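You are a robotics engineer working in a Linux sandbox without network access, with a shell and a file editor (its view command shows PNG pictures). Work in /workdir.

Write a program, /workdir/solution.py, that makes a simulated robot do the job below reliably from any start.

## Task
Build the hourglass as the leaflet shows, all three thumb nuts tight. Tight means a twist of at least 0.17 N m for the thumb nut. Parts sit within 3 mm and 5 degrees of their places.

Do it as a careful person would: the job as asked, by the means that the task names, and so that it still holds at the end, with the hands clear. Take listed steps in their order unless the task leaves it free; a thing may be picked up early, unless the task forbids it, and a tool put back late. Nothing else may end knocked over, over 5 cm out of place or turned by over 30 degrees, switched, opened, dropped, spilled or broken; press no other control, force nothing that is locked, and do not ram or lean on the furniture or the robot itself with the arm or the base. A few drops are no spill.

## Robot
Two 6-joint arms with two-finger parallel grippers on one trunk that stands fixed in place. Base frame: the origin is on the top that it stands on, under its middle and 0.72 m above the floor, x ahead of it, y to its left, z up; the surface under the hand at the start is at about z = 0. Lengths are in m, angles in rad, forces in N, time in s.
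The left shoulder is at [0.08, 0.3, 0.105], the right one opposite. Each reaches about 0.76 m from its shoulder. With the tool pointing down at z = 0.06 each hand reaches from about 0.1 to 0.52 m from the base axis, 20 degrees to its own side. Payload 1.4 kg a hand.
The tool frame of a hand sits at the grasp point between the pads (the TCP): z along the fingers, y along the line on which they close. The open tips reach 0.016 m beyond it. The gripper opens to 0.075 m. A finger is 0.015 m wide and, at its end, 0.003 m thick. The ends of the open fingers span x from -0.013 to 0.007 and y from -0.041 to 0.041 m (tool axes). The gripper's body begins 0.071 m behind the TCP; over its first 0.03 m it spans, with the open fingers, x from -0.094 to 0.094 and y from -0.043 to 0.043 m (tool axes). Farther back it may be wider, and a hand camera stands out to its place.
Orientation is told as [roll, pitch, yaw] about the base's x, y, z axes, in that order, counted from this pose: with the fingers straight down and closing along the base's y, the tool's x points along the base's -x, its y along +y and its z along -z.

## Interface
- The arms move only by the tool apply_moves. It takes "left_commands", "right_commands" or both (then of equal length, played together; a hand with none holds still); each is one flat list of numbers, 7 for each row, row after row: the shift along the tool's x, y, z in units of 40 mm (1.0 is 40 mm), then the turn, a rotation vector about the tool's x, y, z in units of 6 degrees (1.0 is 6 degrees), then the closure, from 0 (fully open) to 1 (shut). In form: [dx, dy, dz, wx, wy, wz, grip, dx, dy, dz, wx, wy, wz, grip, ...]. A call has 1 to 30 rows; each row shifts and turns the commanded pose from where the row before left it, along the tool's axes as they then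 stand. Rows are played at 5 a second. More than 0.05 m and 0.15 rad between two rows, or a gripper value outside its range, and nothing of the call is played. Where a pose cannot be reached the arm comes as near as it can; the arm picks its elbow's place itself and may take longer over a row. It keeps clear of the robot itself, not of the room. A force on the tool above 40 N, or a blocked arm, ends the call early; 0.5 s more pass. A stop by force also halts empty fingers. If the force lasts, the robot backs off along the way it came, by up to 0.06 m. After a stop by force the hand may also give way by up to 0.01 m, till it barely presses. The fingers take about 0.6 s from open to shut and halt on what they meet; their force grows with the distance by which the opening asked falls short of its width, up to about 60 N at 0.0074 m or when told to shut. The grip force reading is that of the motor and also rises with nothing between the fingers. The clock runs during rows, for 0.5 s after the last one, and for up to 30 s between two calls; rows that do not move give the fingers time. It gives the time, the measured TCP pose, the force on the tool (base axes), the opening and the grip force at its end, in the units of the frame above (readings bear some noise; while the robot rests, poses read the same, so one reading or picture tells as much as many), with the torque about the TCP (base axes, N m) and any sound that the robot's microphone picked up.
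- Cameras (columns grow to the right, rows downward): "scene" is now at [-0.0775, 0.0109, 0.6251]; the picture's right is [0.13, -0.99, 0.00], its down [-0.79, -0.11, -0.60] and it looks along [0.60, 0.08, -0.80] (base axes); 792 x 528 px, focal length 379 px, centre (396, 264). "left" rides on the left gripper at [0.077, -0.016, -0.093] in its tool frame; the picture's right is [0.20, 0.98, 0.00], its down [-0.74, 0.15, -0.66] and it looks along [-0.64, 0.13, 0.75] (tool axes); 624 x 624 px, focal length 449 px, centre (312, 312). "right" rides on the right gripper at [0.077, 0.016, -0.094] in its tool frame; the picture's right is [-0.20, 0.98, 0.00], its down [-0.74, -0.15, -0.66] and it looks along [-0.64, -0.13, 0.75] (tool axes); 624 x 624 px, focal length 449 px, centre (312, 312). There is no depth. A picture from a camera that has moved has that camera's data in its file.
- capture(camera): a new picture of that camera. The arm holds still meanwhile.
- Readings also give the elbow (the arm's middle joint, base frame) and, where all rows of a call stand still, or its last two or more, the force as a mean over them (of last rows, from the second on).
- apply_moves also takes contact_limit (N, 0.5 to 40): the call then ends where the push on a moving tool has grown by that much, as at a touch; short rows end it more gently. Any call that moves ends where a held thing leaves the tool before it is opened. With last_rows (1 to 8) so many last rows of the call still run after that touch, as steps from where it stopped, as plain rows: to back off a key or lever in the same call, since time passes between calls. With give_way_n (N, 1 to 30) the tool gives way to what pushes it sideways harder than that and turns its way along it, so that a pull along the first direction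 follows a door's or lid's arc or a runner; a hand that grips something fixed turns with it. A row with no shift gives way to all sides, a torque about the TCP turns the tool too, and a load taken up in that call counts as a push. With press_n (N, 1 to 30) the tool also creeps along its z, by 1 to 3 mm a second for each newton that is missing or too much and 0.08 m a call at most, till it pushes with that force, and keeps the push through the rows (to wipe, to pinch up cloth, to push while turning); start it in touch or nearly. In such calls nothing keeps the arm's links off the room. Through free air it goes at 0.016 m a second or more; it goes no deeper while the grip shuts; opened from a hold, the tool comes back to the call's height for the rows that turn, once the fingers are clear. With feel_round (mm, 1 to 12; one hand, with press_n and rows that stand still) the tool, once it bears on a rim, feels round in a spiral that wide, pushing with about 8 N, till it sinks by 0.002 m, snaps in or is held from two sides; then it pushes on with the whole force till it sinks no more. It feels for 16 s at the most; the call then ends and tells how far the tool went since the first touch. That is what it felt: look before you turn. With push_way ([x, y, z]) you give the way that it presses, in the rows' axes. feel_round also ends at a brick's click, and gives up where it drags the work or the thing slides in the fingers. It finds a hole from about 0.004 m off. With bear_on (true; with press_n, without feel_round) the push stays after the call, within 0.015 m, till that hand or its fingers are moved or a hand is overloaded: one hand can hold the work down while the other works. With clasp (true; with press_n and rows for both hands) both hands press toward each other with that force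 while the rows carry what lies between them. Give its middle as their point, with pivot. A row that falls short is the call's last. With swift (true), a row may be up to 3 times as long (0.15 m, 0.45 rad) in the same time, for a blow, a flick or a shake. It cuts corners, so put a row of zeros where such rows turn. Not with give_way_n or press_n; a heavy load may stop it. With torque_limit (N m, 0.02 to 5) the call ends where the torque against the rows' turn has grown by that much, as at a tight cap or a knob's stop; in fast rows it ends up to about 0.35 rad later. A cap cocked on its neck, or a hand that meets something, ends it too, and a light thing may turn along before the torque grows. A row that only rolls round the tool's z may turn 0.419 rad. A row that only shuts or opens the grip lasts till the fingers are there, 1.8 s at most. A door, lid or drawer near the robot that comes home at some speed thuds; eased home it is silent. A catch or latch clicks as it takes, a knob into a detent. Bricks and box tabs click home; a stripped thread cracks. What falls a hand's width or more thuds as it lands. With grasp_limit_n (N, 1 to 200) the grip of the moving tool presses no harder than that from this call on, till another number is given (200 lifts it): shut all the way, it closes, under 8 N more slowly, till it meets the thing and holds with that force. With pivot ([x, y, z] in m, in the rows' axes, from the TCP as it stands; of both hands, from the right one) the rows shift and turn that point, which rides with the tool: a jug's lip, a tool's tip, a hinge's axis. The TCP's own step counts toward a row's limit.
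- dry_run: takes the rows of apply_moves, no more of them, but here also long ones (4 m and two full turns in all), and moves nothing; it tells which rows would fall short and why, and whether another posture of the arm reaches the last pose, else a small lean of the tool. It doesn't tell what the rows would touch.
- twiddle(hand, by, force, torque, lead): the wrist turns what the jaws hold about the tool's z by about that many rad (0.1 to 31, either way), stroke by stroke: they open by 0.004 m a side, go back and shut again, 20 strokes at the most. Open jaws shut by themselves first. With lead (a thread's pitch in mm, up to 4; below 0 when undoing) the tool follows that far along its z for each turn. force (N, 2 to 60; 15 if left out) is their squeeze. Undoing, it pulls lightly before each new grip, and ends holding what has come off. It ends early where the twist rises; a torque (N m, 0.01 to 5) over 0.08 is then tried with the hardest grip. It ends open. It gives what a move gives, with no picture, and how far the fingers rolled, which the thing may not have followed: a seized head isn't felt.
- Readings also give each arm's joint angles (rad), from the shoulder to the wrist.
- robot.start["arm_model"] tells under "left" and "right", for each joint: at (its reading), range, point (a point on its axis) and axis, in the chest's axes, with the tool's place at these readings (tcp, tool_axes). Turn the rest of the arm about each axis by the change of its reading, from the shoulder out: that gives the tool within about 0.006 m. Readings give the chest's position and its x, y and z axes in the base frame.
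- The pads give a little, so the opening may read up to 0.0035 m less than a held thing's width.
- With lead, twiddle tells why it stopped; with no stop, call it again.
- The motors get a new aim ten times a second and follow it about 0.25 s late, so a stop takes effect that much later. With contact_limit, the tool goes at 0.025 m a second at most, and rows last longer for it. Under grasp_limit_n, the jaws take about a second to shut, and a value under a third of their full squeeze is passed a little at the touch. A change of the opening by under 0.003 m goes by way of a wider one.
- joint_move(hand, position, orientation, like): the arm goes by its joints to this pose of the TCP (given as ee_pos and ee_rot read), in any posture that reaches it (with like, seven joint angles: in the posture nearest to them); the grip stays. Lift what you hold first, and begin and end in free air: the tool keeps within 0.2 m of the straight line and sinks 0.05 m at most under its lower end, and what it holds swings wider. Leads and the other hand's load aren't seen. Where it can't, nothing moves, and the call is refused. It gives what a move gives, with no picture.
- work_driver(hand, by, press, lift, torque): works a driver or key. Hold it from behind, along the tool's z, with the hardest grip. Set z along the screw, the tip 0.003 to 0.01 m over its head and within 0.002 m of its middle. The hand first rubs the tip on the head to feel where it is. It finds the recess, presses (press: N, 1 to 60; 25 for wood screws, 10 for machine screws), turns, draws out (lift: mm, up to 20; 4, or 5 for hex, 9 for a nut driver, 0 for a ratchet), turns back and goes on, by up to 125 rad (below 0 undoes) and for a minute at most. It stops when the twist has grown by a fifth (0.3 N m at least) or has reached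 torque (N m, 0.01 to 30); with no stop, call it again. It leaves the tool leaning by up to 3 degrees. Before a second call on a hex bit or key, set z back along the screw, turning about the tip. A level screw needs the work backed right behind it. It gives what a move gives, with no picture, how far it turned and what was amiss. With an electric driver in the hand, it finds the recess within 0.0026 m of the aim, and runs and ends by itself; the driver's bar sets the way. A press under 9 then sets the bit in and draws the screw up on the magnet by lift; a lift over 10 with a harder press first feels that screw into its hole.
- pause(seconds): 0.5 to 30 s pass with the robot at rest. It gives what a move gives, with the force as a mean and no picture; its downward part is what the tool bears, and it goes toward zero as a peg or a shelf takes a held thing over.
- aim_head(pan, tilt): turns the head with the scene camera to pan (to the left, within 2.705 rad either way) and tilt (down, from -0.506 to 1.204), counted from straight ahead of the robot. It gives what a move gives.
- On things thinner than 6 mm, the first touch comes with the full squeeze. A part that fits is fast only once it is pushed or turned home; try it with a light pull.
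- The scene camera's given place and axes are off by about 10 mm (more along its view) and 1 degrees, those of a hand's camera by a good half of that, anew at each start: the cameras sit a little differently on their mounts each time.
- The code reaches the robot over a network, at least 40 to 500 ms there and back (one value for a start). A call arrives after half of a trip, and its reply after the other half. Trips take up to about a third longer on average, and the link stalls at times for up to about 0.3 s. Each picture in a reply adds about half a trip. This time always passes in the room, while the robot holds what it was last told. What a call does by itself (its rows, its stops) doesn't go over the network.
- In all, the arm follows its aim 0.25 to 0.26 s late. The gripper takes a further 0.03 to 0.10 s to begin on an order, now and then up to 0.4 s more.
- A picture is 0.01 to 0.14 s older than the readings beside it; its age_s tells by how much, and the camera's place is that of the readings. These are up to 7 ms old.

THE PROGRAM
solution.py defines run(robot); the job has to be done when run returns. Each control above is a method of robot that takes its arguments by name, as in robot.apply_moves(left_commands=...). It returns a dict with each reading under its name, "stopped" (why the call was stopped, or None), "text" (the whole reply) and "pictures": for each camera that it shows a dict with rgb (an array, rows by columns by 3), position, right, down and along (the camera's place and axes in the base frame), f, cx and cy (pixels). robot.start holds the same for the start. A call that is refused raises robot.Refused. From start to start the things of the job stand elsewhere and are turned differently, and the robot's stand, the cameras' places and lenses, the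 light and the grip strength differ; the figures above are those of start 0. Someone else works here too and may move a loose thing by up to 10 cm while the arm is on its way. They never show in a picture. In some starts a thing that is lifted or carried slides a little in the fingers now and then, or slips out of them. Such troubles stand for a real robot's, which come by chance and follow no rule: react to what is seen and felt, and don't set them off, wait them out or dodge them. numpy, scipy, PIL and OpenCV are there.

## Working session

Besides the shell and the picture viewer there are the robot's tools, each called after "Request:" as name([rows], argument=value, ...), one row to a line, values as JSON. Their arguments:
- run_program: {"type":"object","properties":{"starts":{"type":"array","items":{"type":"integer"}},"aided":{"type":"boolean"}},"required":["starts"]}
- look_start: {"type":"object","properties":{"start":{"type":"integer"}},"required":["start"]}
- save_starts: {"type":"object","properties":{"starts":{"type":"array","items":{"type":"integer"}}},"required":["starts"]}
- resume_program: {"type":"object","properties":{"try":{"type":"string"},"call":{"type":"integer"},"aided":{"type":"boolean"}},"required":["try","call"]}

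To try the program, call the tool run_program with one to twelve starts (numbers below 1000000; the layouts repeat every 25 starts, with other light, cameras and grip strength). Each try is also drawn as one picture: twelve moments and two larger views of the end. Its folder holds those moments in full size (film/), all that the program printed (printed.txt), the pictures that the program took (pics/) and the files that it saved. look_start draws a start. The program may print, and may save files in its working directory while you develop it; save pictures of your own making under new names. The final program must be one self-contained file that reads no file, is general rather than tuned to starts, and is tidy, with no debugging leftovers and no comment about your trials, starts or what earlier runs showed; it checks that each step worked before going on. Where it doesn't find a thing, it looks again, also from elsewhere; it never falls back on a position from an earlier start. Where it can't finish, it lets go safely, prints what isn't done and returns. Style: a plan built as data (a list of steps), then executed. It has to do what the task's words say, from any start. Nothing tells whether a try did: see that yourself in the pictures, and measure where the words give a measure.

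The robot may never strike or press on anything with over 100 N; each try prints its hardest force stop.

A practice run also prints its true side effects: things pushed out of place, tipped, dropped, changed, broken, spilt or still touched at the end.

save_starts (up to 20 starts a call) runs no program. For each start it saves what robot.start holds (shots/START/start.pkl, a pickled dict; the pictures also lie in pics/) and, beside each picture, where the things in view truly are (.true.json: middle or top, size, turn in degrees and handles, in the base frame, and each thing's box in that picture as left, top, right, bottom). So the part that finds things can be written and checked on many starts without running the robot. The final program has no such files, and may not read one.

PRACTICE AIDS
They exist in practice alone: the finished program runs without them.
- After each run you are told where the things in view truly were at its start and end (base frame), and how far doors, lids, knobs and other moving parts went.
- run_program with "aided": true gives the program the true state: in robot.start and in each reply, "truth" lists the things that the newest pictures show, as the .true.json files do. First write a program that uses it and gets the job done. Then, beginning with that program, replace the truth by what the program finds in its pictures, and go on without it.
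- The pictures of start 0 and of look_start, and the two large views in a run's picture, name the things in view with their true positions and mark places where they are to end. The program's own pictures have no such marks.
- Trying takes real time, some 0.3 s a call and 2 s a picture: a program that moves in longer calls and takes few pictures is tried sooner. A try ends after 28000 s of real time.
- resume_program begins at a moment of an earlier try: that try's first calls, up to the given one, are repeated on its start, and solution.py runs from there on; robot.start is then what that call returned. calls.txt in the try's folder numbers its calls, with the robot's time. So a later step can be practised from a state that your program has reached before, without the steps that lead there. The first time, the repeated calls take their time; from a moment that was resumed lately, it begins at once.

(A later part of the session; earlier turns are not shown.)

```bash
cd /workdir; cat src/92_skills.py src/95_plan.py; cat dev/draw.py dev/lay.py dev/mont.py
```

```text
# ------------------------------------------------------------------ skills

LINE_UP_GAP = 4 * MM
SECOND_TRIES = np.array([0, 0, 1.3, -1.3, 2.6, -2.6]) * MM   # along the camera's view


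class Builder:
    """The skills that the steps of the plan call on."""

    def __init__(self, robot):
        self.world = World(robot)
        self.movers = {side: Mover(self.world, arm) for side, arm in self.world.arms.items()}
        self.scout = Scout(self.world, self.movers)
        self.grip = None

    def holder(self):
        return next((mover for mover in self.movers.values() if mover.arm.held), None)

    # Taking hold

    def fetch(self, seat):
        """Ends with a part for the seat in a hand; gives that hand's mover."""
        world = self.world
        if self.holder():
            return self.holder()
        if not world.loose(seat.shape):
            self.scout.search(seat.shape)
        choice = choose_pick(world, world.loose(seat.shape), seat)
        if choice is None:
            raise Trouble(f"no {seat.shape.name} can be taken as it lies")
        arm, part, grip, approach = choice
        mover = self.movers[arm.side]
        self.scout.ready(mover)
        self.take(mover, part, grip, approach)
        return mover

    def take(self, mover, part, grip, approach):
        world, arm = self.world, mover.arm
        mover.open_to(grip.opening)
        mover.travel(approach.postures[0])
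        tool = turn(Z, approach.spin) @ grip.tool
        for height in (18 * MM, 0.0):
            self.sight(mover, part)
            room = Room(world, arm, grip.opening, touched=[part])
            way = shift(z=np.linspace(height + 20 * MM, 0, 4)) @ part.pose @ tool
            postures, spare = arm.solve(way)
            if (spare.min() < 0 or room.clearance(postures).min() < -2 * MM
                    or norm((way[0, :3, 3] - arm.pose[:3, 3])[:2]) > 15 * MM):
                raise Trouble(f"the {part.shape.name} lies otherwise than it seemed")
            goal = shift(z=height) @ part.pose @ tool
            mover.glide(shift(z=1.5 * MM) @ goal, GENTLE if height else SLOW)
            mover.settle(goal, goal[:3, 3], tolerance(1.5, 1.2 + height / MM / 6, 2.5, 4))
        world.look(arm.side, [part])
        goal = part.pose @ tool
        mover.settle(goal, goal[:3, 3], tolerance(1.5, 1.2, 2.5, 4))
        mover.shut(grip.force)
        if abs(arm.gap - grip.width) > 5 * MM:
            mover.open_to(grip.opening)
            part.loosen(3 * part.leeway())
            raise Trouble(f"the fingers did not close on the {part.shape.name}")
        self.note_hold(arm, part, inverse(tool))
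        self.grip = grip
        mover.glide(shift(z=40 * MM) @ arm.pose, GENTLE / 2)
        self.check_hold(mover)

    @staticmethod
    def note_hold(arm, part, meant):
        """The jaws have centred the part between them and squared it to their pads."""
        part.attach(arm)
        part.loosen(part.leeway() * [0.5, 12, 0.5, 4, 0.7, 4])
        square = np.r_[0, 0, 0, unit(cross(part.local[:3, 2], np.eye(3)[Y]))]
        centred = twist_about(PAD - part.local[:3, 3])[Y]
        part.measure(arm, meant, np.outer(square, square) / DEG ** 2
                     + np.outer(centred, centred) / (0.5 * MM) ** 2)
        arm.held = part

    def sight(self, mover, part):
        """Makes sure with the hand's camera that a loose part is still there."""
        world = self.world
        world.look(mover.arm.side)
        if not world.sees(part):
            place = part.middle
            world.forget(part)
            self.scout.comb([part.shape], fallen=True, around=place)
            if not part.found:
                mover.withdraw()
                self.scout.search(part.shape, place)
            raise Trouble(f"the {part.shape.name} was not where it had been seen")

    def check_hold(self, mover, others=None):
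        """Makes sure that the part is still in the fingers, and sees how it sits in them."""
        arm, part = mover.arm, mover.arm.held
        if arm.gap < self.grip.width / 2 + 2 * MM:
            arm.held = None
            self.world.forget(part)
            raise Trouble(f"the {part.shape.name} has slipped out of the fingers")
        part.loosen(0.1 * part.leeway())
        self.world.look(arm.side, others and [*others, part])

    # Putting in place

    def place_of(self, seat):
        """The seat's pose, in line with the part that it mates with."""
        pose = self.world.foot.pose @ seat.pose
        for mate in self.world.assembly():
            if mate.shape is seat.mate:
                pose[:2, 3] = (mate.pose @ shift(z=mate.shape.height))[:2, 3]
        return pose

    def bring(self, mover, seat):
        """Carries the held part to the seat and lowers it there."""
        world, arm, part = self.world, mover.arm, mover.arm.held
        approaches = seat_approaches(world, arm, part, part.local, arm.gap + 8 * MM, seat,
                                     seat_spins(part.shape))
        approach = min(approaches, key=lambda option: option.cost)
        if np.isinf(approach.cost):
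            raise Trouble(f"the {part.shape.name} can't be fitted as it is held")
        foot_was = world.foot.pose
        mover.travel(approach.postures[0])
        self.check_hold(mover)
        if not world.sees(world.foot) or norm((world.foot.pose - foot_was)[:3, 3]) > 8 * MM:
            raise Trouble("the foot is not where it had been seen")

        def tools(way):
            shifts = shift(*world.foot.pose[:3, :3] @ np.reshape(way, (-1, 3)).T)
            return shifts @ self.place_of(seat) @ turn(Z, approach.spin) @ inverse(part.local)

        over = seat.entry + LINE_UP_GAP
        before = approach.way[approach.way[:, 2] > over + 3 * MM]
        mover.glide(tools(np.vstack([before, UP * (over + MM)])), GENTLE / 2)
        if seat.entry:
            self.enter(mover, seat, approach.spin)
        end = approach.way[-1] + UP * MM
        if self.height_over(part, seat) > end[2] + 1.5 * MM and seat.shape is not NUT:
            mover.glide(tools(end), GENTLE / 2, free=False)
        if self.height_over(part, seat) > end[2] + 5 * MM and seat.shape is not NUT:
            raise Trouble(f"the {part.shape.name} doesn't go down")

    def height_over(self, part, seat):
        return (part.pose - self.place_of(seat))[2, 3]

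    def enter(self, mover, seat, spin):
        """Lines the part up over its rod or hole and dips it, until it goes on."""
        arm, part = mover.arm, mover.arm.held
        for aside in SECOND_TRIES:
            fall = self.line_up(mover, seat, spin, aside)
            depth = self.height_over(part, seat) - seat.entry + 6 * MM
            mover.follow(arm.joints + [[0, depth / fall, 0, 0, 0, 0]], SLOW / 2, free=False)
            if self.height_over(part, seat) < seat.entry - 3 * MM:
                return
            mover.follow(arm.joints - [[0, 8 * MM / fall, 0, 0, 0, 0]], SLOW, free=False)
        raise Trouble(f"the {part.shape.name} doesn't go on")

    def line_up(self, mover, seat, spin, aside):
        """Puts the part on the arc by which the shoulder alone will lower it into place.

        Gives how far it falls for each radian of the shoulder.
        """
        world, arm, part = self.world, mover.arm, mover.arm.held
        for last in (False, False, False, False, True):
            self.check_hold(mover, world.assembly())
            mouth = shift(z=seat.entry) @ self.place_of(seat) @ turn(Z, spin)
            arc = (twist_about(mouth[:3, 3]) @ arm.twists)[:3, 1]
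            view = unit((mouth - arm.camera.pose)[:3, 3] * [1, 1, 0])
            goal = shift(*arc / arc[2] * LINE_UP_GAP + aside * view) @ mouth
            along_arc = np.eye(6)
            along_arc[:2, 2] = -arc[:2] / arc[2]
            scale = tolerance(0.4, 2.0, 2.0, 0.6 if part.shape is TOP else 8) @ along_arc
            if last or norm(scale @ twist_to(goal, part.pose)) < 1.3:
                return -arc[2]
            mover.settle(goal @ inverse(part.local), goal[:3, 3], scale)

    def release(self, mover, seat):
        """Lets the part go where it is; it should come to rest on the seat."""
        world, part = self.world, mover.arm.held
        mover.open_to(min(self.grip.width + 12 * MM, self.grip.opening))
        mover.arm.held = None
        part.attach(world.foot)
        rest = turn(Z, heading(part.local[:3, 0]))
        rest[:3, 3] = *part.local[:2, 3], seat.pose[2, 3]
        if seat.slides:
            rest[:2, 3] = seat.pose[:2, 3]
        part.put(world.foot, rest, doubt(1.2, 1.5, 1.2, 1))
        mover.withdraw()
        return part

    def locate(self, mover, part):
        """Looks at a part on the foot, from elsewhere too if need be."""
        world, eyes = self.world, [mover.arm.camera.pose[:3, 3]]
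        world.look(mover.arm.side)
        while not world.sees(part):
            if len(eyes) > 3:
                world.forget(part)
                raise Trouble(f"the {part.shape.name} is not to be seen in its place")
            self.scout.view(mover, part.middle, 0.2, part, eyes)

    @staticmethod
    def sits(part, seat):
        off = twist_to(part.local, seat.pose)
        return norm(off[:2]) < 2.5 * MM and abs(off[2]) < 2.5 * MM and lean(part.local) < 4 * DEG

    def fit(self, seat):
        """Fetches a part, puts it on its seat and checks it there."""
        mover = self.fetch(seat)
        self.bring(mover, seat)
        part = self.release(mover, seat)
        self.locate(mover, part)
        if not self.sits(part, seat):
            raise Trouble(f"the {part.shape.name} doesn't sit right")
        part.fitted = True

    def slide_in(self, seat):
        """Sets a cork ring down on the foot and slides it into the recess.

        The hand is too wide to hold the ring over the recess, between the rods.
        """
        world = self.world
        ring = next((cork for cork in world.loose(CORK) if cork.parent is world.foot), None)
        if ring is None:
            gaps = [in_gap(rod) for rod in RODS]
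            costs = [min(pushes(world, arm, world.foot, self.place_of(gap)[:3, 3],
                                world.foot.middle)[0] for arm in world.arms.values())
                     for gap in gaps]
            rings = [cork for cork in world.all_of(CORK) if cork.found]
            gap = next((gaps[i] for i in np.argsort(costs)
                        if self.holder() or choose_pick(world, rings, gaps[i])), gaps[0])
            mover = self.fetch(gap)
            self.bring(mover, gap)
            ring = self.release(mover, gap)
            self.locate(mover, ring)
        for _ in range(8):
            if self.sits(ring, seat):
                ring.fitted = True
                return
            mover = self.push(ring, self.place_of(seat)[:3, 3])
            self.locate(mover, ring)
        raise Trouble("the cork ring doesn't drop into the recess")

    def push(self, ring, goal):
        """Pushes a ring on the foot a stretch toward the goal; gives the mover that did."""
        world, start = self.world, ring.pose[:3, 3]
        options = {mover: pushes(world, mover.arm, ring, start, goal)
                   for mover in self.movers.values()}
        mover = min(options, key=lambda mover: options[mover][0])
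        cost, tool = options[mover]
        if np.isinf(cost):
            raise Trouble("the fingers can't get behind the cork ring")
        self.scout.ready(mover)
        arm, way, left = mover.arm, unit((goal - start) * [1, 1, 0]), norm((goal - start)[:2])
        length = left + MM if left < 16 * MM else min(left - 10 * MM, 17 * MM)
        behind = shift(*-4 * MM * way) @ tool
        off = twist_to(behind, arm.pose)
        if norm(off[:3]) > 15 * MM or norm(off[3:]) > 0.15:
            mover.withdraw()
            above = shift(*-10 * MM * way + 18 * MM * UP) @ behind
            mover.open_to(0.0)
            mover.travel(arm.solve(above)[0])
            world.look(arm.side)
        mover.glide(shift(z=MM) @ behind, SLOW)
        mover.settle(behind, behind[:3, 3], tolerance(0.8, 1.0, 3, 3))
        mover.glide(shift(*length * way) @ tool, SLOW / 2)
        moved = np.clip(dot((arm.pose - tool)[:3, 3], way), 0, left)
        rest = shift(*moved * way) @ ring.pose
        rest[2, 3] = RECESS_FLOOR + 2 * MM if left - moved < 4 * MM else FOOT_HEIGHT
        ring.put(world.foot, inverse(world.foot.pose) @ shift(*rest[:3, 3]),
                 doubt(2.5, 2.5, 4) if left - moved < 8 * MM else doubt(2.5, 0.3, 0.3))
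        mover.glide(shift(*-4 * MM * way) @ arm.pose, SLOW)
        return mover

    def screw_on(self, seat):
        """Sets a thumb nut on its rod and turns it, stroke by stroke, until it is tight."""
        world = self.world
        mover = self.fetch(seat)
        self.bring(mover, seat)
        arm, nut = mover.arm, mover.arm.held
        mover.open_to(self.grip.opening)
        arm.held = None
        nut.attach(world.foot)
        nut.put(world.foot, shift(*seat.pose[:2, 3], nut.local[2, 3]), doubt(0.4, 1, 1))
        nut.fitted = True
        grip, spins = stroke(world, arm, nut)
        turned = 0
        while turned < 8 * 2 * np.pi:
            spin = heading(arm.pose[:3, 1]) - np.pi / 2
            back = np.linspace(spins[0] - wrap(spins[0] - spin - 1.5) - 1.5, spins[0], 12)[1:]
            mover.glide(shift(*nut.pose[:3, 3] + 4 * MM * UP) @ turn(Z, back) @ grip.tool, FAST)
            nut.loosen(doubt(0.1, 0.5, 0.2))
            world.look(arm.side, [world.foot, world.top, nut])
            axis = shift(*(world.foot.pose @ seat.pose)[:2, 3], max(nut.pose[2, 3], NUT_LEVEL))
            tools = axis @ turn(Z, spins) @ grip.tool
            mover.glide(tools[0], SLOW)
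            mover.settle(tools[0], axis[:3, 3], tolerance(1.2, 1.2, 3, 5))
            mover.shut(grip.force)
            mover.glide(tools[1:], FAST, free=False)
            turned += spins[0] - spins[-1]
            LOG('stroke', turned, nut.local[2, 3], mover.lag(), mover.reading[arm.side + "_ft_torque"], mover.reading[arm.side + "_wrist_force"], arm.gap)
            mover.open_to(grip.opening)
        mover.withdraw()

    # When something has gone wrong

    def recover(self):
        for mover in self.movers.values():
            if mover not in self.scout.parked:
                mover.withdraw()

    def let_go(self):
        for mover in self.movers.values():
            self.scout.park(mover)
# -------------------------------------------------------------------- plan

TRIES = 6


@dataclass
class Step:
    title: str
    skill: object
    seat: Seat


def for_each_rod(title, skill, shape, level):
    return [Step(f"{title} {rod + 1}", skill, on_rod(shape, rod, level)) for rod in range(3)]


PLAN = [
    Step("lay a cork ring in the foot's recess", Builder.slide_in, between_rods(CORK, 5 * MM)),
    Step("stand the bulb in the ring", Builder.fit, between_rods(BULB, CORK.height, mate=CORK)),
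    Step("put the other cork ring on the bulb", Builder.fit,
         from_above(CORK, 0, 0, UPPER_RING_LEVEL, 10 * MM, mate=BULB)),
    *for_each_rod("put a collar on rod", Builder.fit, COLLAR, FOOT_HEIGHT),
    *for_each_rod("put a column on rod", Builder.fit, COLUMN, COLUMN_LEVEL),
    Step("put the marble top on", Builder.fit,
         from_above(TOP, 0, 0, TOP_LEVEL, ROD_TOP - TOP_LEVEL)),
    *for_each_rod("screw a thumb nut tight on rod", Builder.screw_on, NUT, NUT_LEVEL),
]


def attempt(builder, action, *arguments):
    """Does the action, again after a trouble; raises the last trouble if none works."""
    for tries_left in reversed(range(TRIES)):
        try:
            return action(*arguments)
        except Trouble as trouble:
            if not tries_left:
                raise
            print(f"  {trouble}; trying again")
            builder.recover()


def run(robot):
    builder, pending = Builder(robot), list(PLAN)
    try:
        attempt(builder, builder.scout.survey)
        while pending:
            attempt(builder, pending[0].skill, builder, pending[0].seat)
            pending.pop(0)
        print("The hourglass is built.")
    except (Trouble, robot.Refused) as trouble:
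        print(f"Stopped: {trouble}. Not done: {'; '.join(step.title for step in pending)}.")
    builder.let_go()
import numpy as np, cv2
def overlay(hg,w,hand=False,scale=1):
    im=np.clip(w.picture.rgb[:,:,::-1],0,255); im=(255*(im/255)**0.8).astype(np.uint8)
    im=cv2.resize(im,None,fx=scale,fy=scale,interpolation=cv2.INTER_CUBIC)
    def dots(P,col):
        for q in w.picture.project(P):
            if abs(q).max()<3000: cv2.circle(im,tuple(int(round(((x+.5)*scale-.5)*8)) for x in q),6,col,-1,cv2.LINE_AA,3)
    for t in w.found():
        P=w.matcher(t.shape,t).outline(t.pose_in(w.camera))[0]
        dots(P,(0,255,0) if t.seen_at==w.pictures else (0,0,255))
    if hand:
        C=hg.inverse(w.camera.pose)
        for arm in w.arms.values():
            for name,link,local,s in arm.body(arm.gap):
                P=hg.carry(C@arm.frames[link]@local,s.corners)
                if P[:,2].min()>0.02: cv2.polylines(im,[cv2.convexHull(((w.picture.project(P)+.5)*scale).astype(np.int32))],True,(255,128,0),1)
    return im
import sys; sys.path.insert(0,'/workdir/dev')
import pickle, numpy as np
LAY=pickle.load(open('/workdir/tmp/layouts.pkl','rb'))
def true_pose(hg,x,shape):
    c=np.array(x['centre'],float); yaw=np.radians(x['yaw']); tilt=np.radians(x['tilt'])
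    if shape is hg.LEAFLET:
        P=hg.shift(c[0],c[1],0)@hg.turn(2,yaw)
        if P[:2,1]@c[:2]>0: P=P@hg.turn(2,np.pi)
        return P@hg.shift(y=.0965)
    if shape in (hg.BOARD,hg.PLANT): return hg.shift(c[0],c[1],0)@hg.turn(2,yaw)
    if shape is hg.FOOT: yaw-=np.radians(30)
    return hg.shift(*c)@hg.turn(2,yaw)@hg.turn(1,tilt)@hg.shift(z=-shape.height/2)
def fill(hg,w,k):
    for x in LAY[k%25]:
        t=next((t for t in w.things if t.shape.name==x['name'].replace('faux ','') and not t.found),None)
        if t is not None: t.put(w.base,true_pose(hg,x,t.shape),hg.doubt(1,1,.1,.1)); t.seen_near=True
import sys, cv2, numpy as np, os
def mont(files,out,cols=3,scale=1.0,gamma=1.0):
    ims=[]
    for f in files:
        im=cv2.imread(f) if isinstance(f,str) else f.copy()
        if gamma!=1: im=(255*(im/255.)**gamma).astype(np.uint8)
        im=cv2.resize(im,None,fx=scale,fy=scale,interpolation=cv2.INTER_AREA if scale<1 else cv2.INTER_CUBIC)
        if isinstance(f,str): cv2.putText(im,f.split('/')[-3][-8:]+' '+os.path.basename(f)[:-4],(4,14),0,0.45,(0,255,255),1)
        ims.append(im)
    h=max(i.shape[0] for i in ims); w=max(i.shape[1] for i in ims)
    rows=-(-len(ims)//cols); M=np.zeros((rows*h,min(cols,len(ims))*w,3),np.uint8)
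    for k,im in enumerate(ims): M[k//cols*h:k//cols*h+im.shape[0],k%cols*w:k%cols*w+im.shape[1]]=im
    cv2.imwrite(out,M)
if __name__=='__main__':
    mont(sys.argv[4:],'/workdir/tmp/a.png',int(sys.argv[1]),float(sys.argv[2]),float(sys.argv[3]))
```

View /workdir/start0/pics/000_scene.png

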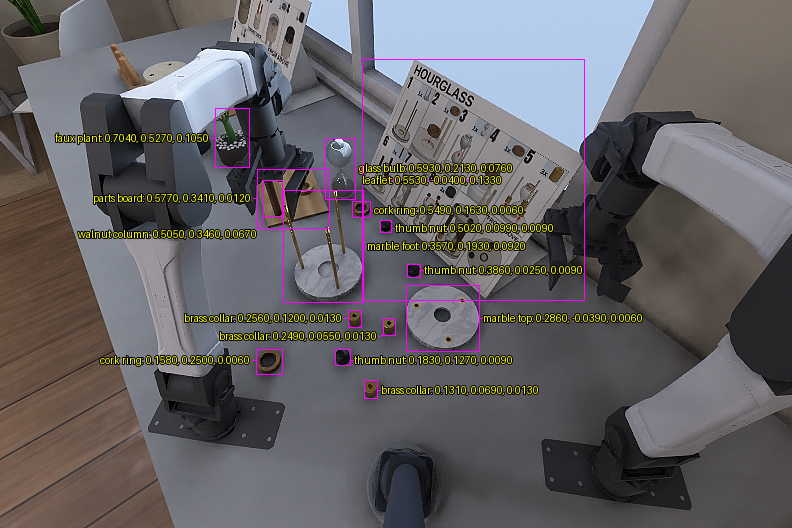

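```bash
cd /workdir; df -h /workdir | tail -1; du -sh runs; ls runs; cat dev/xp.py; ls runs/006_start1 runs/006_start1/pics | head -30; head -20 runs/006_start1/calls.txt | cut -c1-200; python3 - <<'E'
import pickle
L=pickle.load(open('runs/006_start1/log.pkl','rb'))
print(type(L),len(L))
x=L[5]
print(x if not isinstance(x,(dict,)) else {k:(v if k!='pictures' else '...') for k,v in x.items()})
E
```

```text
/dev/vda        252G  1.9G   80G   3% /
250M	runs
003_start0
004_start1
004_start4
004_start7
004_start8
005_start1
005_start9
006_start1
008_start1
008_start26
008_start9
009_start9
from mv import *
np.set_printoptions(precision=4,suppress=True,linewidth=200)
BIAS={1:[-0.283,0.165,-0.386,0.675,0.158,-2.908],7:[-0.066,0.25,-0.084,0.803,0.522,-0.516],8:[0.334,-1.901,2.728,-2.747,-1.419,1.921]}
FR=np.array([.005,.012,.014,.016,.013,.014])
class X(Dev):
    def __init__(s,robot,k):
        Dev.__init__(s,robot); s.b=np.radians(BIAS[k]); s.side='left'; s.truth=robot.start.get('truth',[])
    def note(s,tag,r):
        if 'truth' in r: s.truth=r['truth']
        return Dev.note(s,tag,r)
    def u(s): return canon('left',s.last['left_joint angles'])+s.b
    def pose(s): return fk('left',s.u())
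    def near(s,name,p):
        T=[t for t in s.truth if t['name']==name]
        return min(T,key=lambda t:np.linalg.norm(np.array(t['centre'])-p)) if T else None
    def upath(s,us,hold=0,**kw):
        u0=s.u(); out=[]; d=np.zeros(6)
        for u in us:
            d=np.where(abs(u-u0)>0.002,np.sign(u-u0),d); out.append(np.clip(u-s.b+0.8*FR*d,LO+.005,HI-.005)); u0=u
        P=s.jpath('left',out,kw.pop('step',0.04),kw.pop('turn',0.13))
        return s.play({'left':P+[P[-1]]*hold},**kw)
    def line(s,p,R,step=0.02,**kw):
        p0,R0=s.pose(); w=Rot.from_matrix(R@R0.T).as_rotvec(); n=max(2,int(np.ceil(max(np.linalg.norm(p-p0)/step,np.linalg.norm(w)/0.1))))
        return s.upath([ik('left',p0+(p-p0)*t,Rot.from_rotvec(w*t).as_matrix()@R0,-0.05) for t in np.linspace(0,1,n+1)[1:]],hold=1,**kw)
    def settle(s,p,R,n=4):
        ut=ik('left',p,R,-0.05)
        for i in range(n):
            e=ut-s.u(); q=s.pose()[0]-p
            if np.linalg.norm(q)<0.0008: break
            c=ik('left',*s.cmd['left'],-0.2)+s.b; lag=c-s.u()
            c2=np.where(abs(e)<0.002,c,np.where(e*lag>0,c+0.8*e,ut+0.7*FR*np.sign(e)))
            P=fk('left',c2-s.b); s.play({'left':[P,P]},'settle')
        print('settled',i,(s.pose()[0]-p)*1000)
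    def go(s,p,R): s.upath([ik('left',p,R)],hold=1)
    def hand(s,gap,**kw):
        s.grip['left']=1-gap/0.075; r=s.play({'left':[s.cmd['left']]*2},'grip',**kw); print('gap',r['left_finger_gap'],r['left_gripper_force'],r['text'].split('\n')[0][:200]); return r
def az(p): return np.arctan2(p[1]-0.3,p[0]-0.06)
runs/006_start1:
calls.txt
film
film.png
log.pkl
pics
printed.txt
solution.py

runs/006_start1/pics:
000_left.json
000_left.png
000_right.json
000_right.png
000_scene.json
000_scene.png
005_left.json
005_left.png
010_left.json
010_left.png
012_left.json
012_left.png
016_left.json
016_left.png
024_left.json
024_left.png
028_left.json
028_left.png
031_left.json
031_left.png
1 2.2 s apply_moves
2 4.4 s apply_moves
3 7.3 s apply_moves
4 7.7 s capture
5 10.1 s apply_moves
6 11.4 s apply_moves
7 12.7 s apply_moves
8 13.1 s capture
9 15.9 s apply_moves
10 16.3 s capture
11 17.9 s apply_moves
12 21.0 s apply_moves
13 21.4 s capture
14 24.1 s apply_moves
15 25.5 s apply_moves
16 26.8 s apply_moves
17 28.1 s apply_moves
18 29.3 s apply_moves
19 29.7 s capture
20 31.2 s apply_moves
<class 'list'> 126
{'stopped': None, 'time_s': 11.4, 'left_ee_pos': [0.2943, 0.3637, 0.0189], 'left_ee_rot': [-0.031, -0.48, 0.332], 'left_wrist_force': [-0.1, 0.6, 0.9], 'left_ft_torque': [-0.04, 0.01, -0.02], 'left_finger_gap': 0.0451, 'left_gripper_force': 0.0, 'left_joint angles': [-0.279, -0.304, 0.0, 2.543, 0.422, 1.564, 0.047], 'left_elbow': [0.0045, 0.2828, 0.3581], 'right_ee_pos': [0.3074, -0.2945, 0.289], 'right_ee_rot': [0.019, -0.517, -0.003], 'right_wrist_force': [-0.6, 0.4, -1.5], 'right_ft_torque': [-0.03, 0.0, -0.02], 'right_finger_gap': 0.0749, 'right_gripper_force': 0.0, 'right_joint angles': [0.012, -0.195, 0.0, 1.342, 1.48, 1.56, 0.014], 'right_elbow': [0.0314, -0.3014, 0.3629],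 "left joints allow a turn about the tool's z of": [2.269, -2.094], 'chest position': [-0.0002, 0.0, 0.105], 'chest axes': [[1.0, 0.0, 0.0], [0.0, 1.0, 0.0], [0.0, 0.0, 1.0]], 'head pan, tilt': [0.417, 1.002], 'truth': [{'name': 'marble foot', 'centre': [0.412, 0.139, 0.092], 'size': [0.134, 0.134, 0.184], 'yaw': 120.0, 'tilt': 0, 'foot_top_z': [0.0, 0.184]}, {'name': 'glass bulb', 'centre': [0.538, 0.43, 0.076], 'size': [0.057, 0.054, 0.152], 'yaw': 76.0, 'tilt': 0, 'foot_top_z': [0.0, 0.152]}, {'name': 'cork ring', 'centre': [0.443, 0.397, 0.006], 'size': [0.04, 0.04, 0.012], 'yaw': 58.0, 'tilt': 0, 'foot_top_z': [0.0, 0.012]}, {'name': 'cork ring', 'centre': [0.214, 0.429, 0.006], 'size': [0.04, 0.04, 0.012], 'yaw': 154.0, 'tilt': 0, 'foot_top_z': [0.0, 0.012]}, {'name': 'marble top', 'centre': [0.195, -0.092, 0.006], 'size': [0.132, 0.134, 0.012], 'yaw': -69.0, 'tilt': 0, 'foot_top_z': [0.0, 0.012]}, {'name': 'brass collar', 'centre': [0.216, 0.261, 0.013], 'size': [0.021, 0.021, 0.025], 'yaw': 86.0, 'tilt': 0, 'foot_top_z': [0.0, 0.025]}, {'name': 'walnut column', 'centre': [0.574, 0.337, 0.067], 'size': [0.017, 0.017, 0.118], 'yaw': -138.0, 'tilt': 0, 'foot_top_z': [0.008, 0.126]}, {'name': 'brass collar', 'centre': [0.335, 0.322, 0.013], 'size': [0.021, 0.021, 0.025], 'yaw': 37.0, 'tilt': 0, 'foot_top_z': [0.0, 0.025]}, {'name': 'walnut column', 'centre': [0.529, 0.297, 0.067], 'size': [0.017, 0.017, 0.118], 'yaw': -138.0, 'tilt': 0, 'foot_top_z': [0.008, 0.126]}, {'name': 'brass collar', 'centre': [0.36, -0.044, 0.013], 'size': [0.021, 0.021, 0.025], 'yaw': -47.0, 'tilt': 0, 'foot_top_z': [0.0, 0.025]}, {'name': 'walnut column', 'centre': [0.485, 0.257, 0.067], 'size': [0.017, 0.017, 0.118], 'yaw': -138.0, 'tilt': 0, 'foot_top_z': [0.008, 0.126]}, {'name': 'thumb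 nut', 'centre': [0.293, 0.364, 0.009], 'size': [0.025, 0.025, 0.018], 'yaw': -102.0, 'tilt': 0, 'foot_top_z': [0.0, 0.018]}, {'name': 'thumb nut', 'centre': [0.278, 0.17, 0.009], 'size': [0.025, 0.025, 0.018], 'yaw': 81.0, 'tilt': 0, 'foot_top_z': [0.0, 0.018]}, {'name': 'thumb nut', 'centre': [0.085, 0.151, 0.009], 'size': [0.025, 0.025, 0.018], 'yaw': 111.0, 'tilt': 0, 'foot_top_z': [0.0, 0.018]}, {'name': 'parts board', 'centre': [0.556, 0.267, 0.012], 'size': [0.18, 0.14, 0.024], 'yaw': -138.0, 'tilt': 0, 'foot_top_z': [0.0, 0.024]}, {'name': 'leaflet', 'centre': [0.54, -0.042, 0.133], 'size': [0.42, 0.193, 0.265], 'yaw': -135.0, 'tilt': 0, 'foot_top_z': [0.0, 0.265]}], 'pictures': '...', 'tag': 'settle', 'cmd': {'left': (array([0.2927656 , 0.36160136, 0.01378749]), array([[-0.84295999, -0.31095764,  0.43900319],
       [-0.28739738,  0.95011946,  0.12114357],
       [-0.45477599, -0.02404918, -0.8902811 ]])), 'right': (array([ 0.308 , -0.2945,  0.29  ]), array([[-0.87371518, -0.00526933,  0.4864093 ],
       [ 0.00262115,  0.99987581,  0.01554003],
       [-0.48643078,  0.01485251, -0.87359287]]))}}
```

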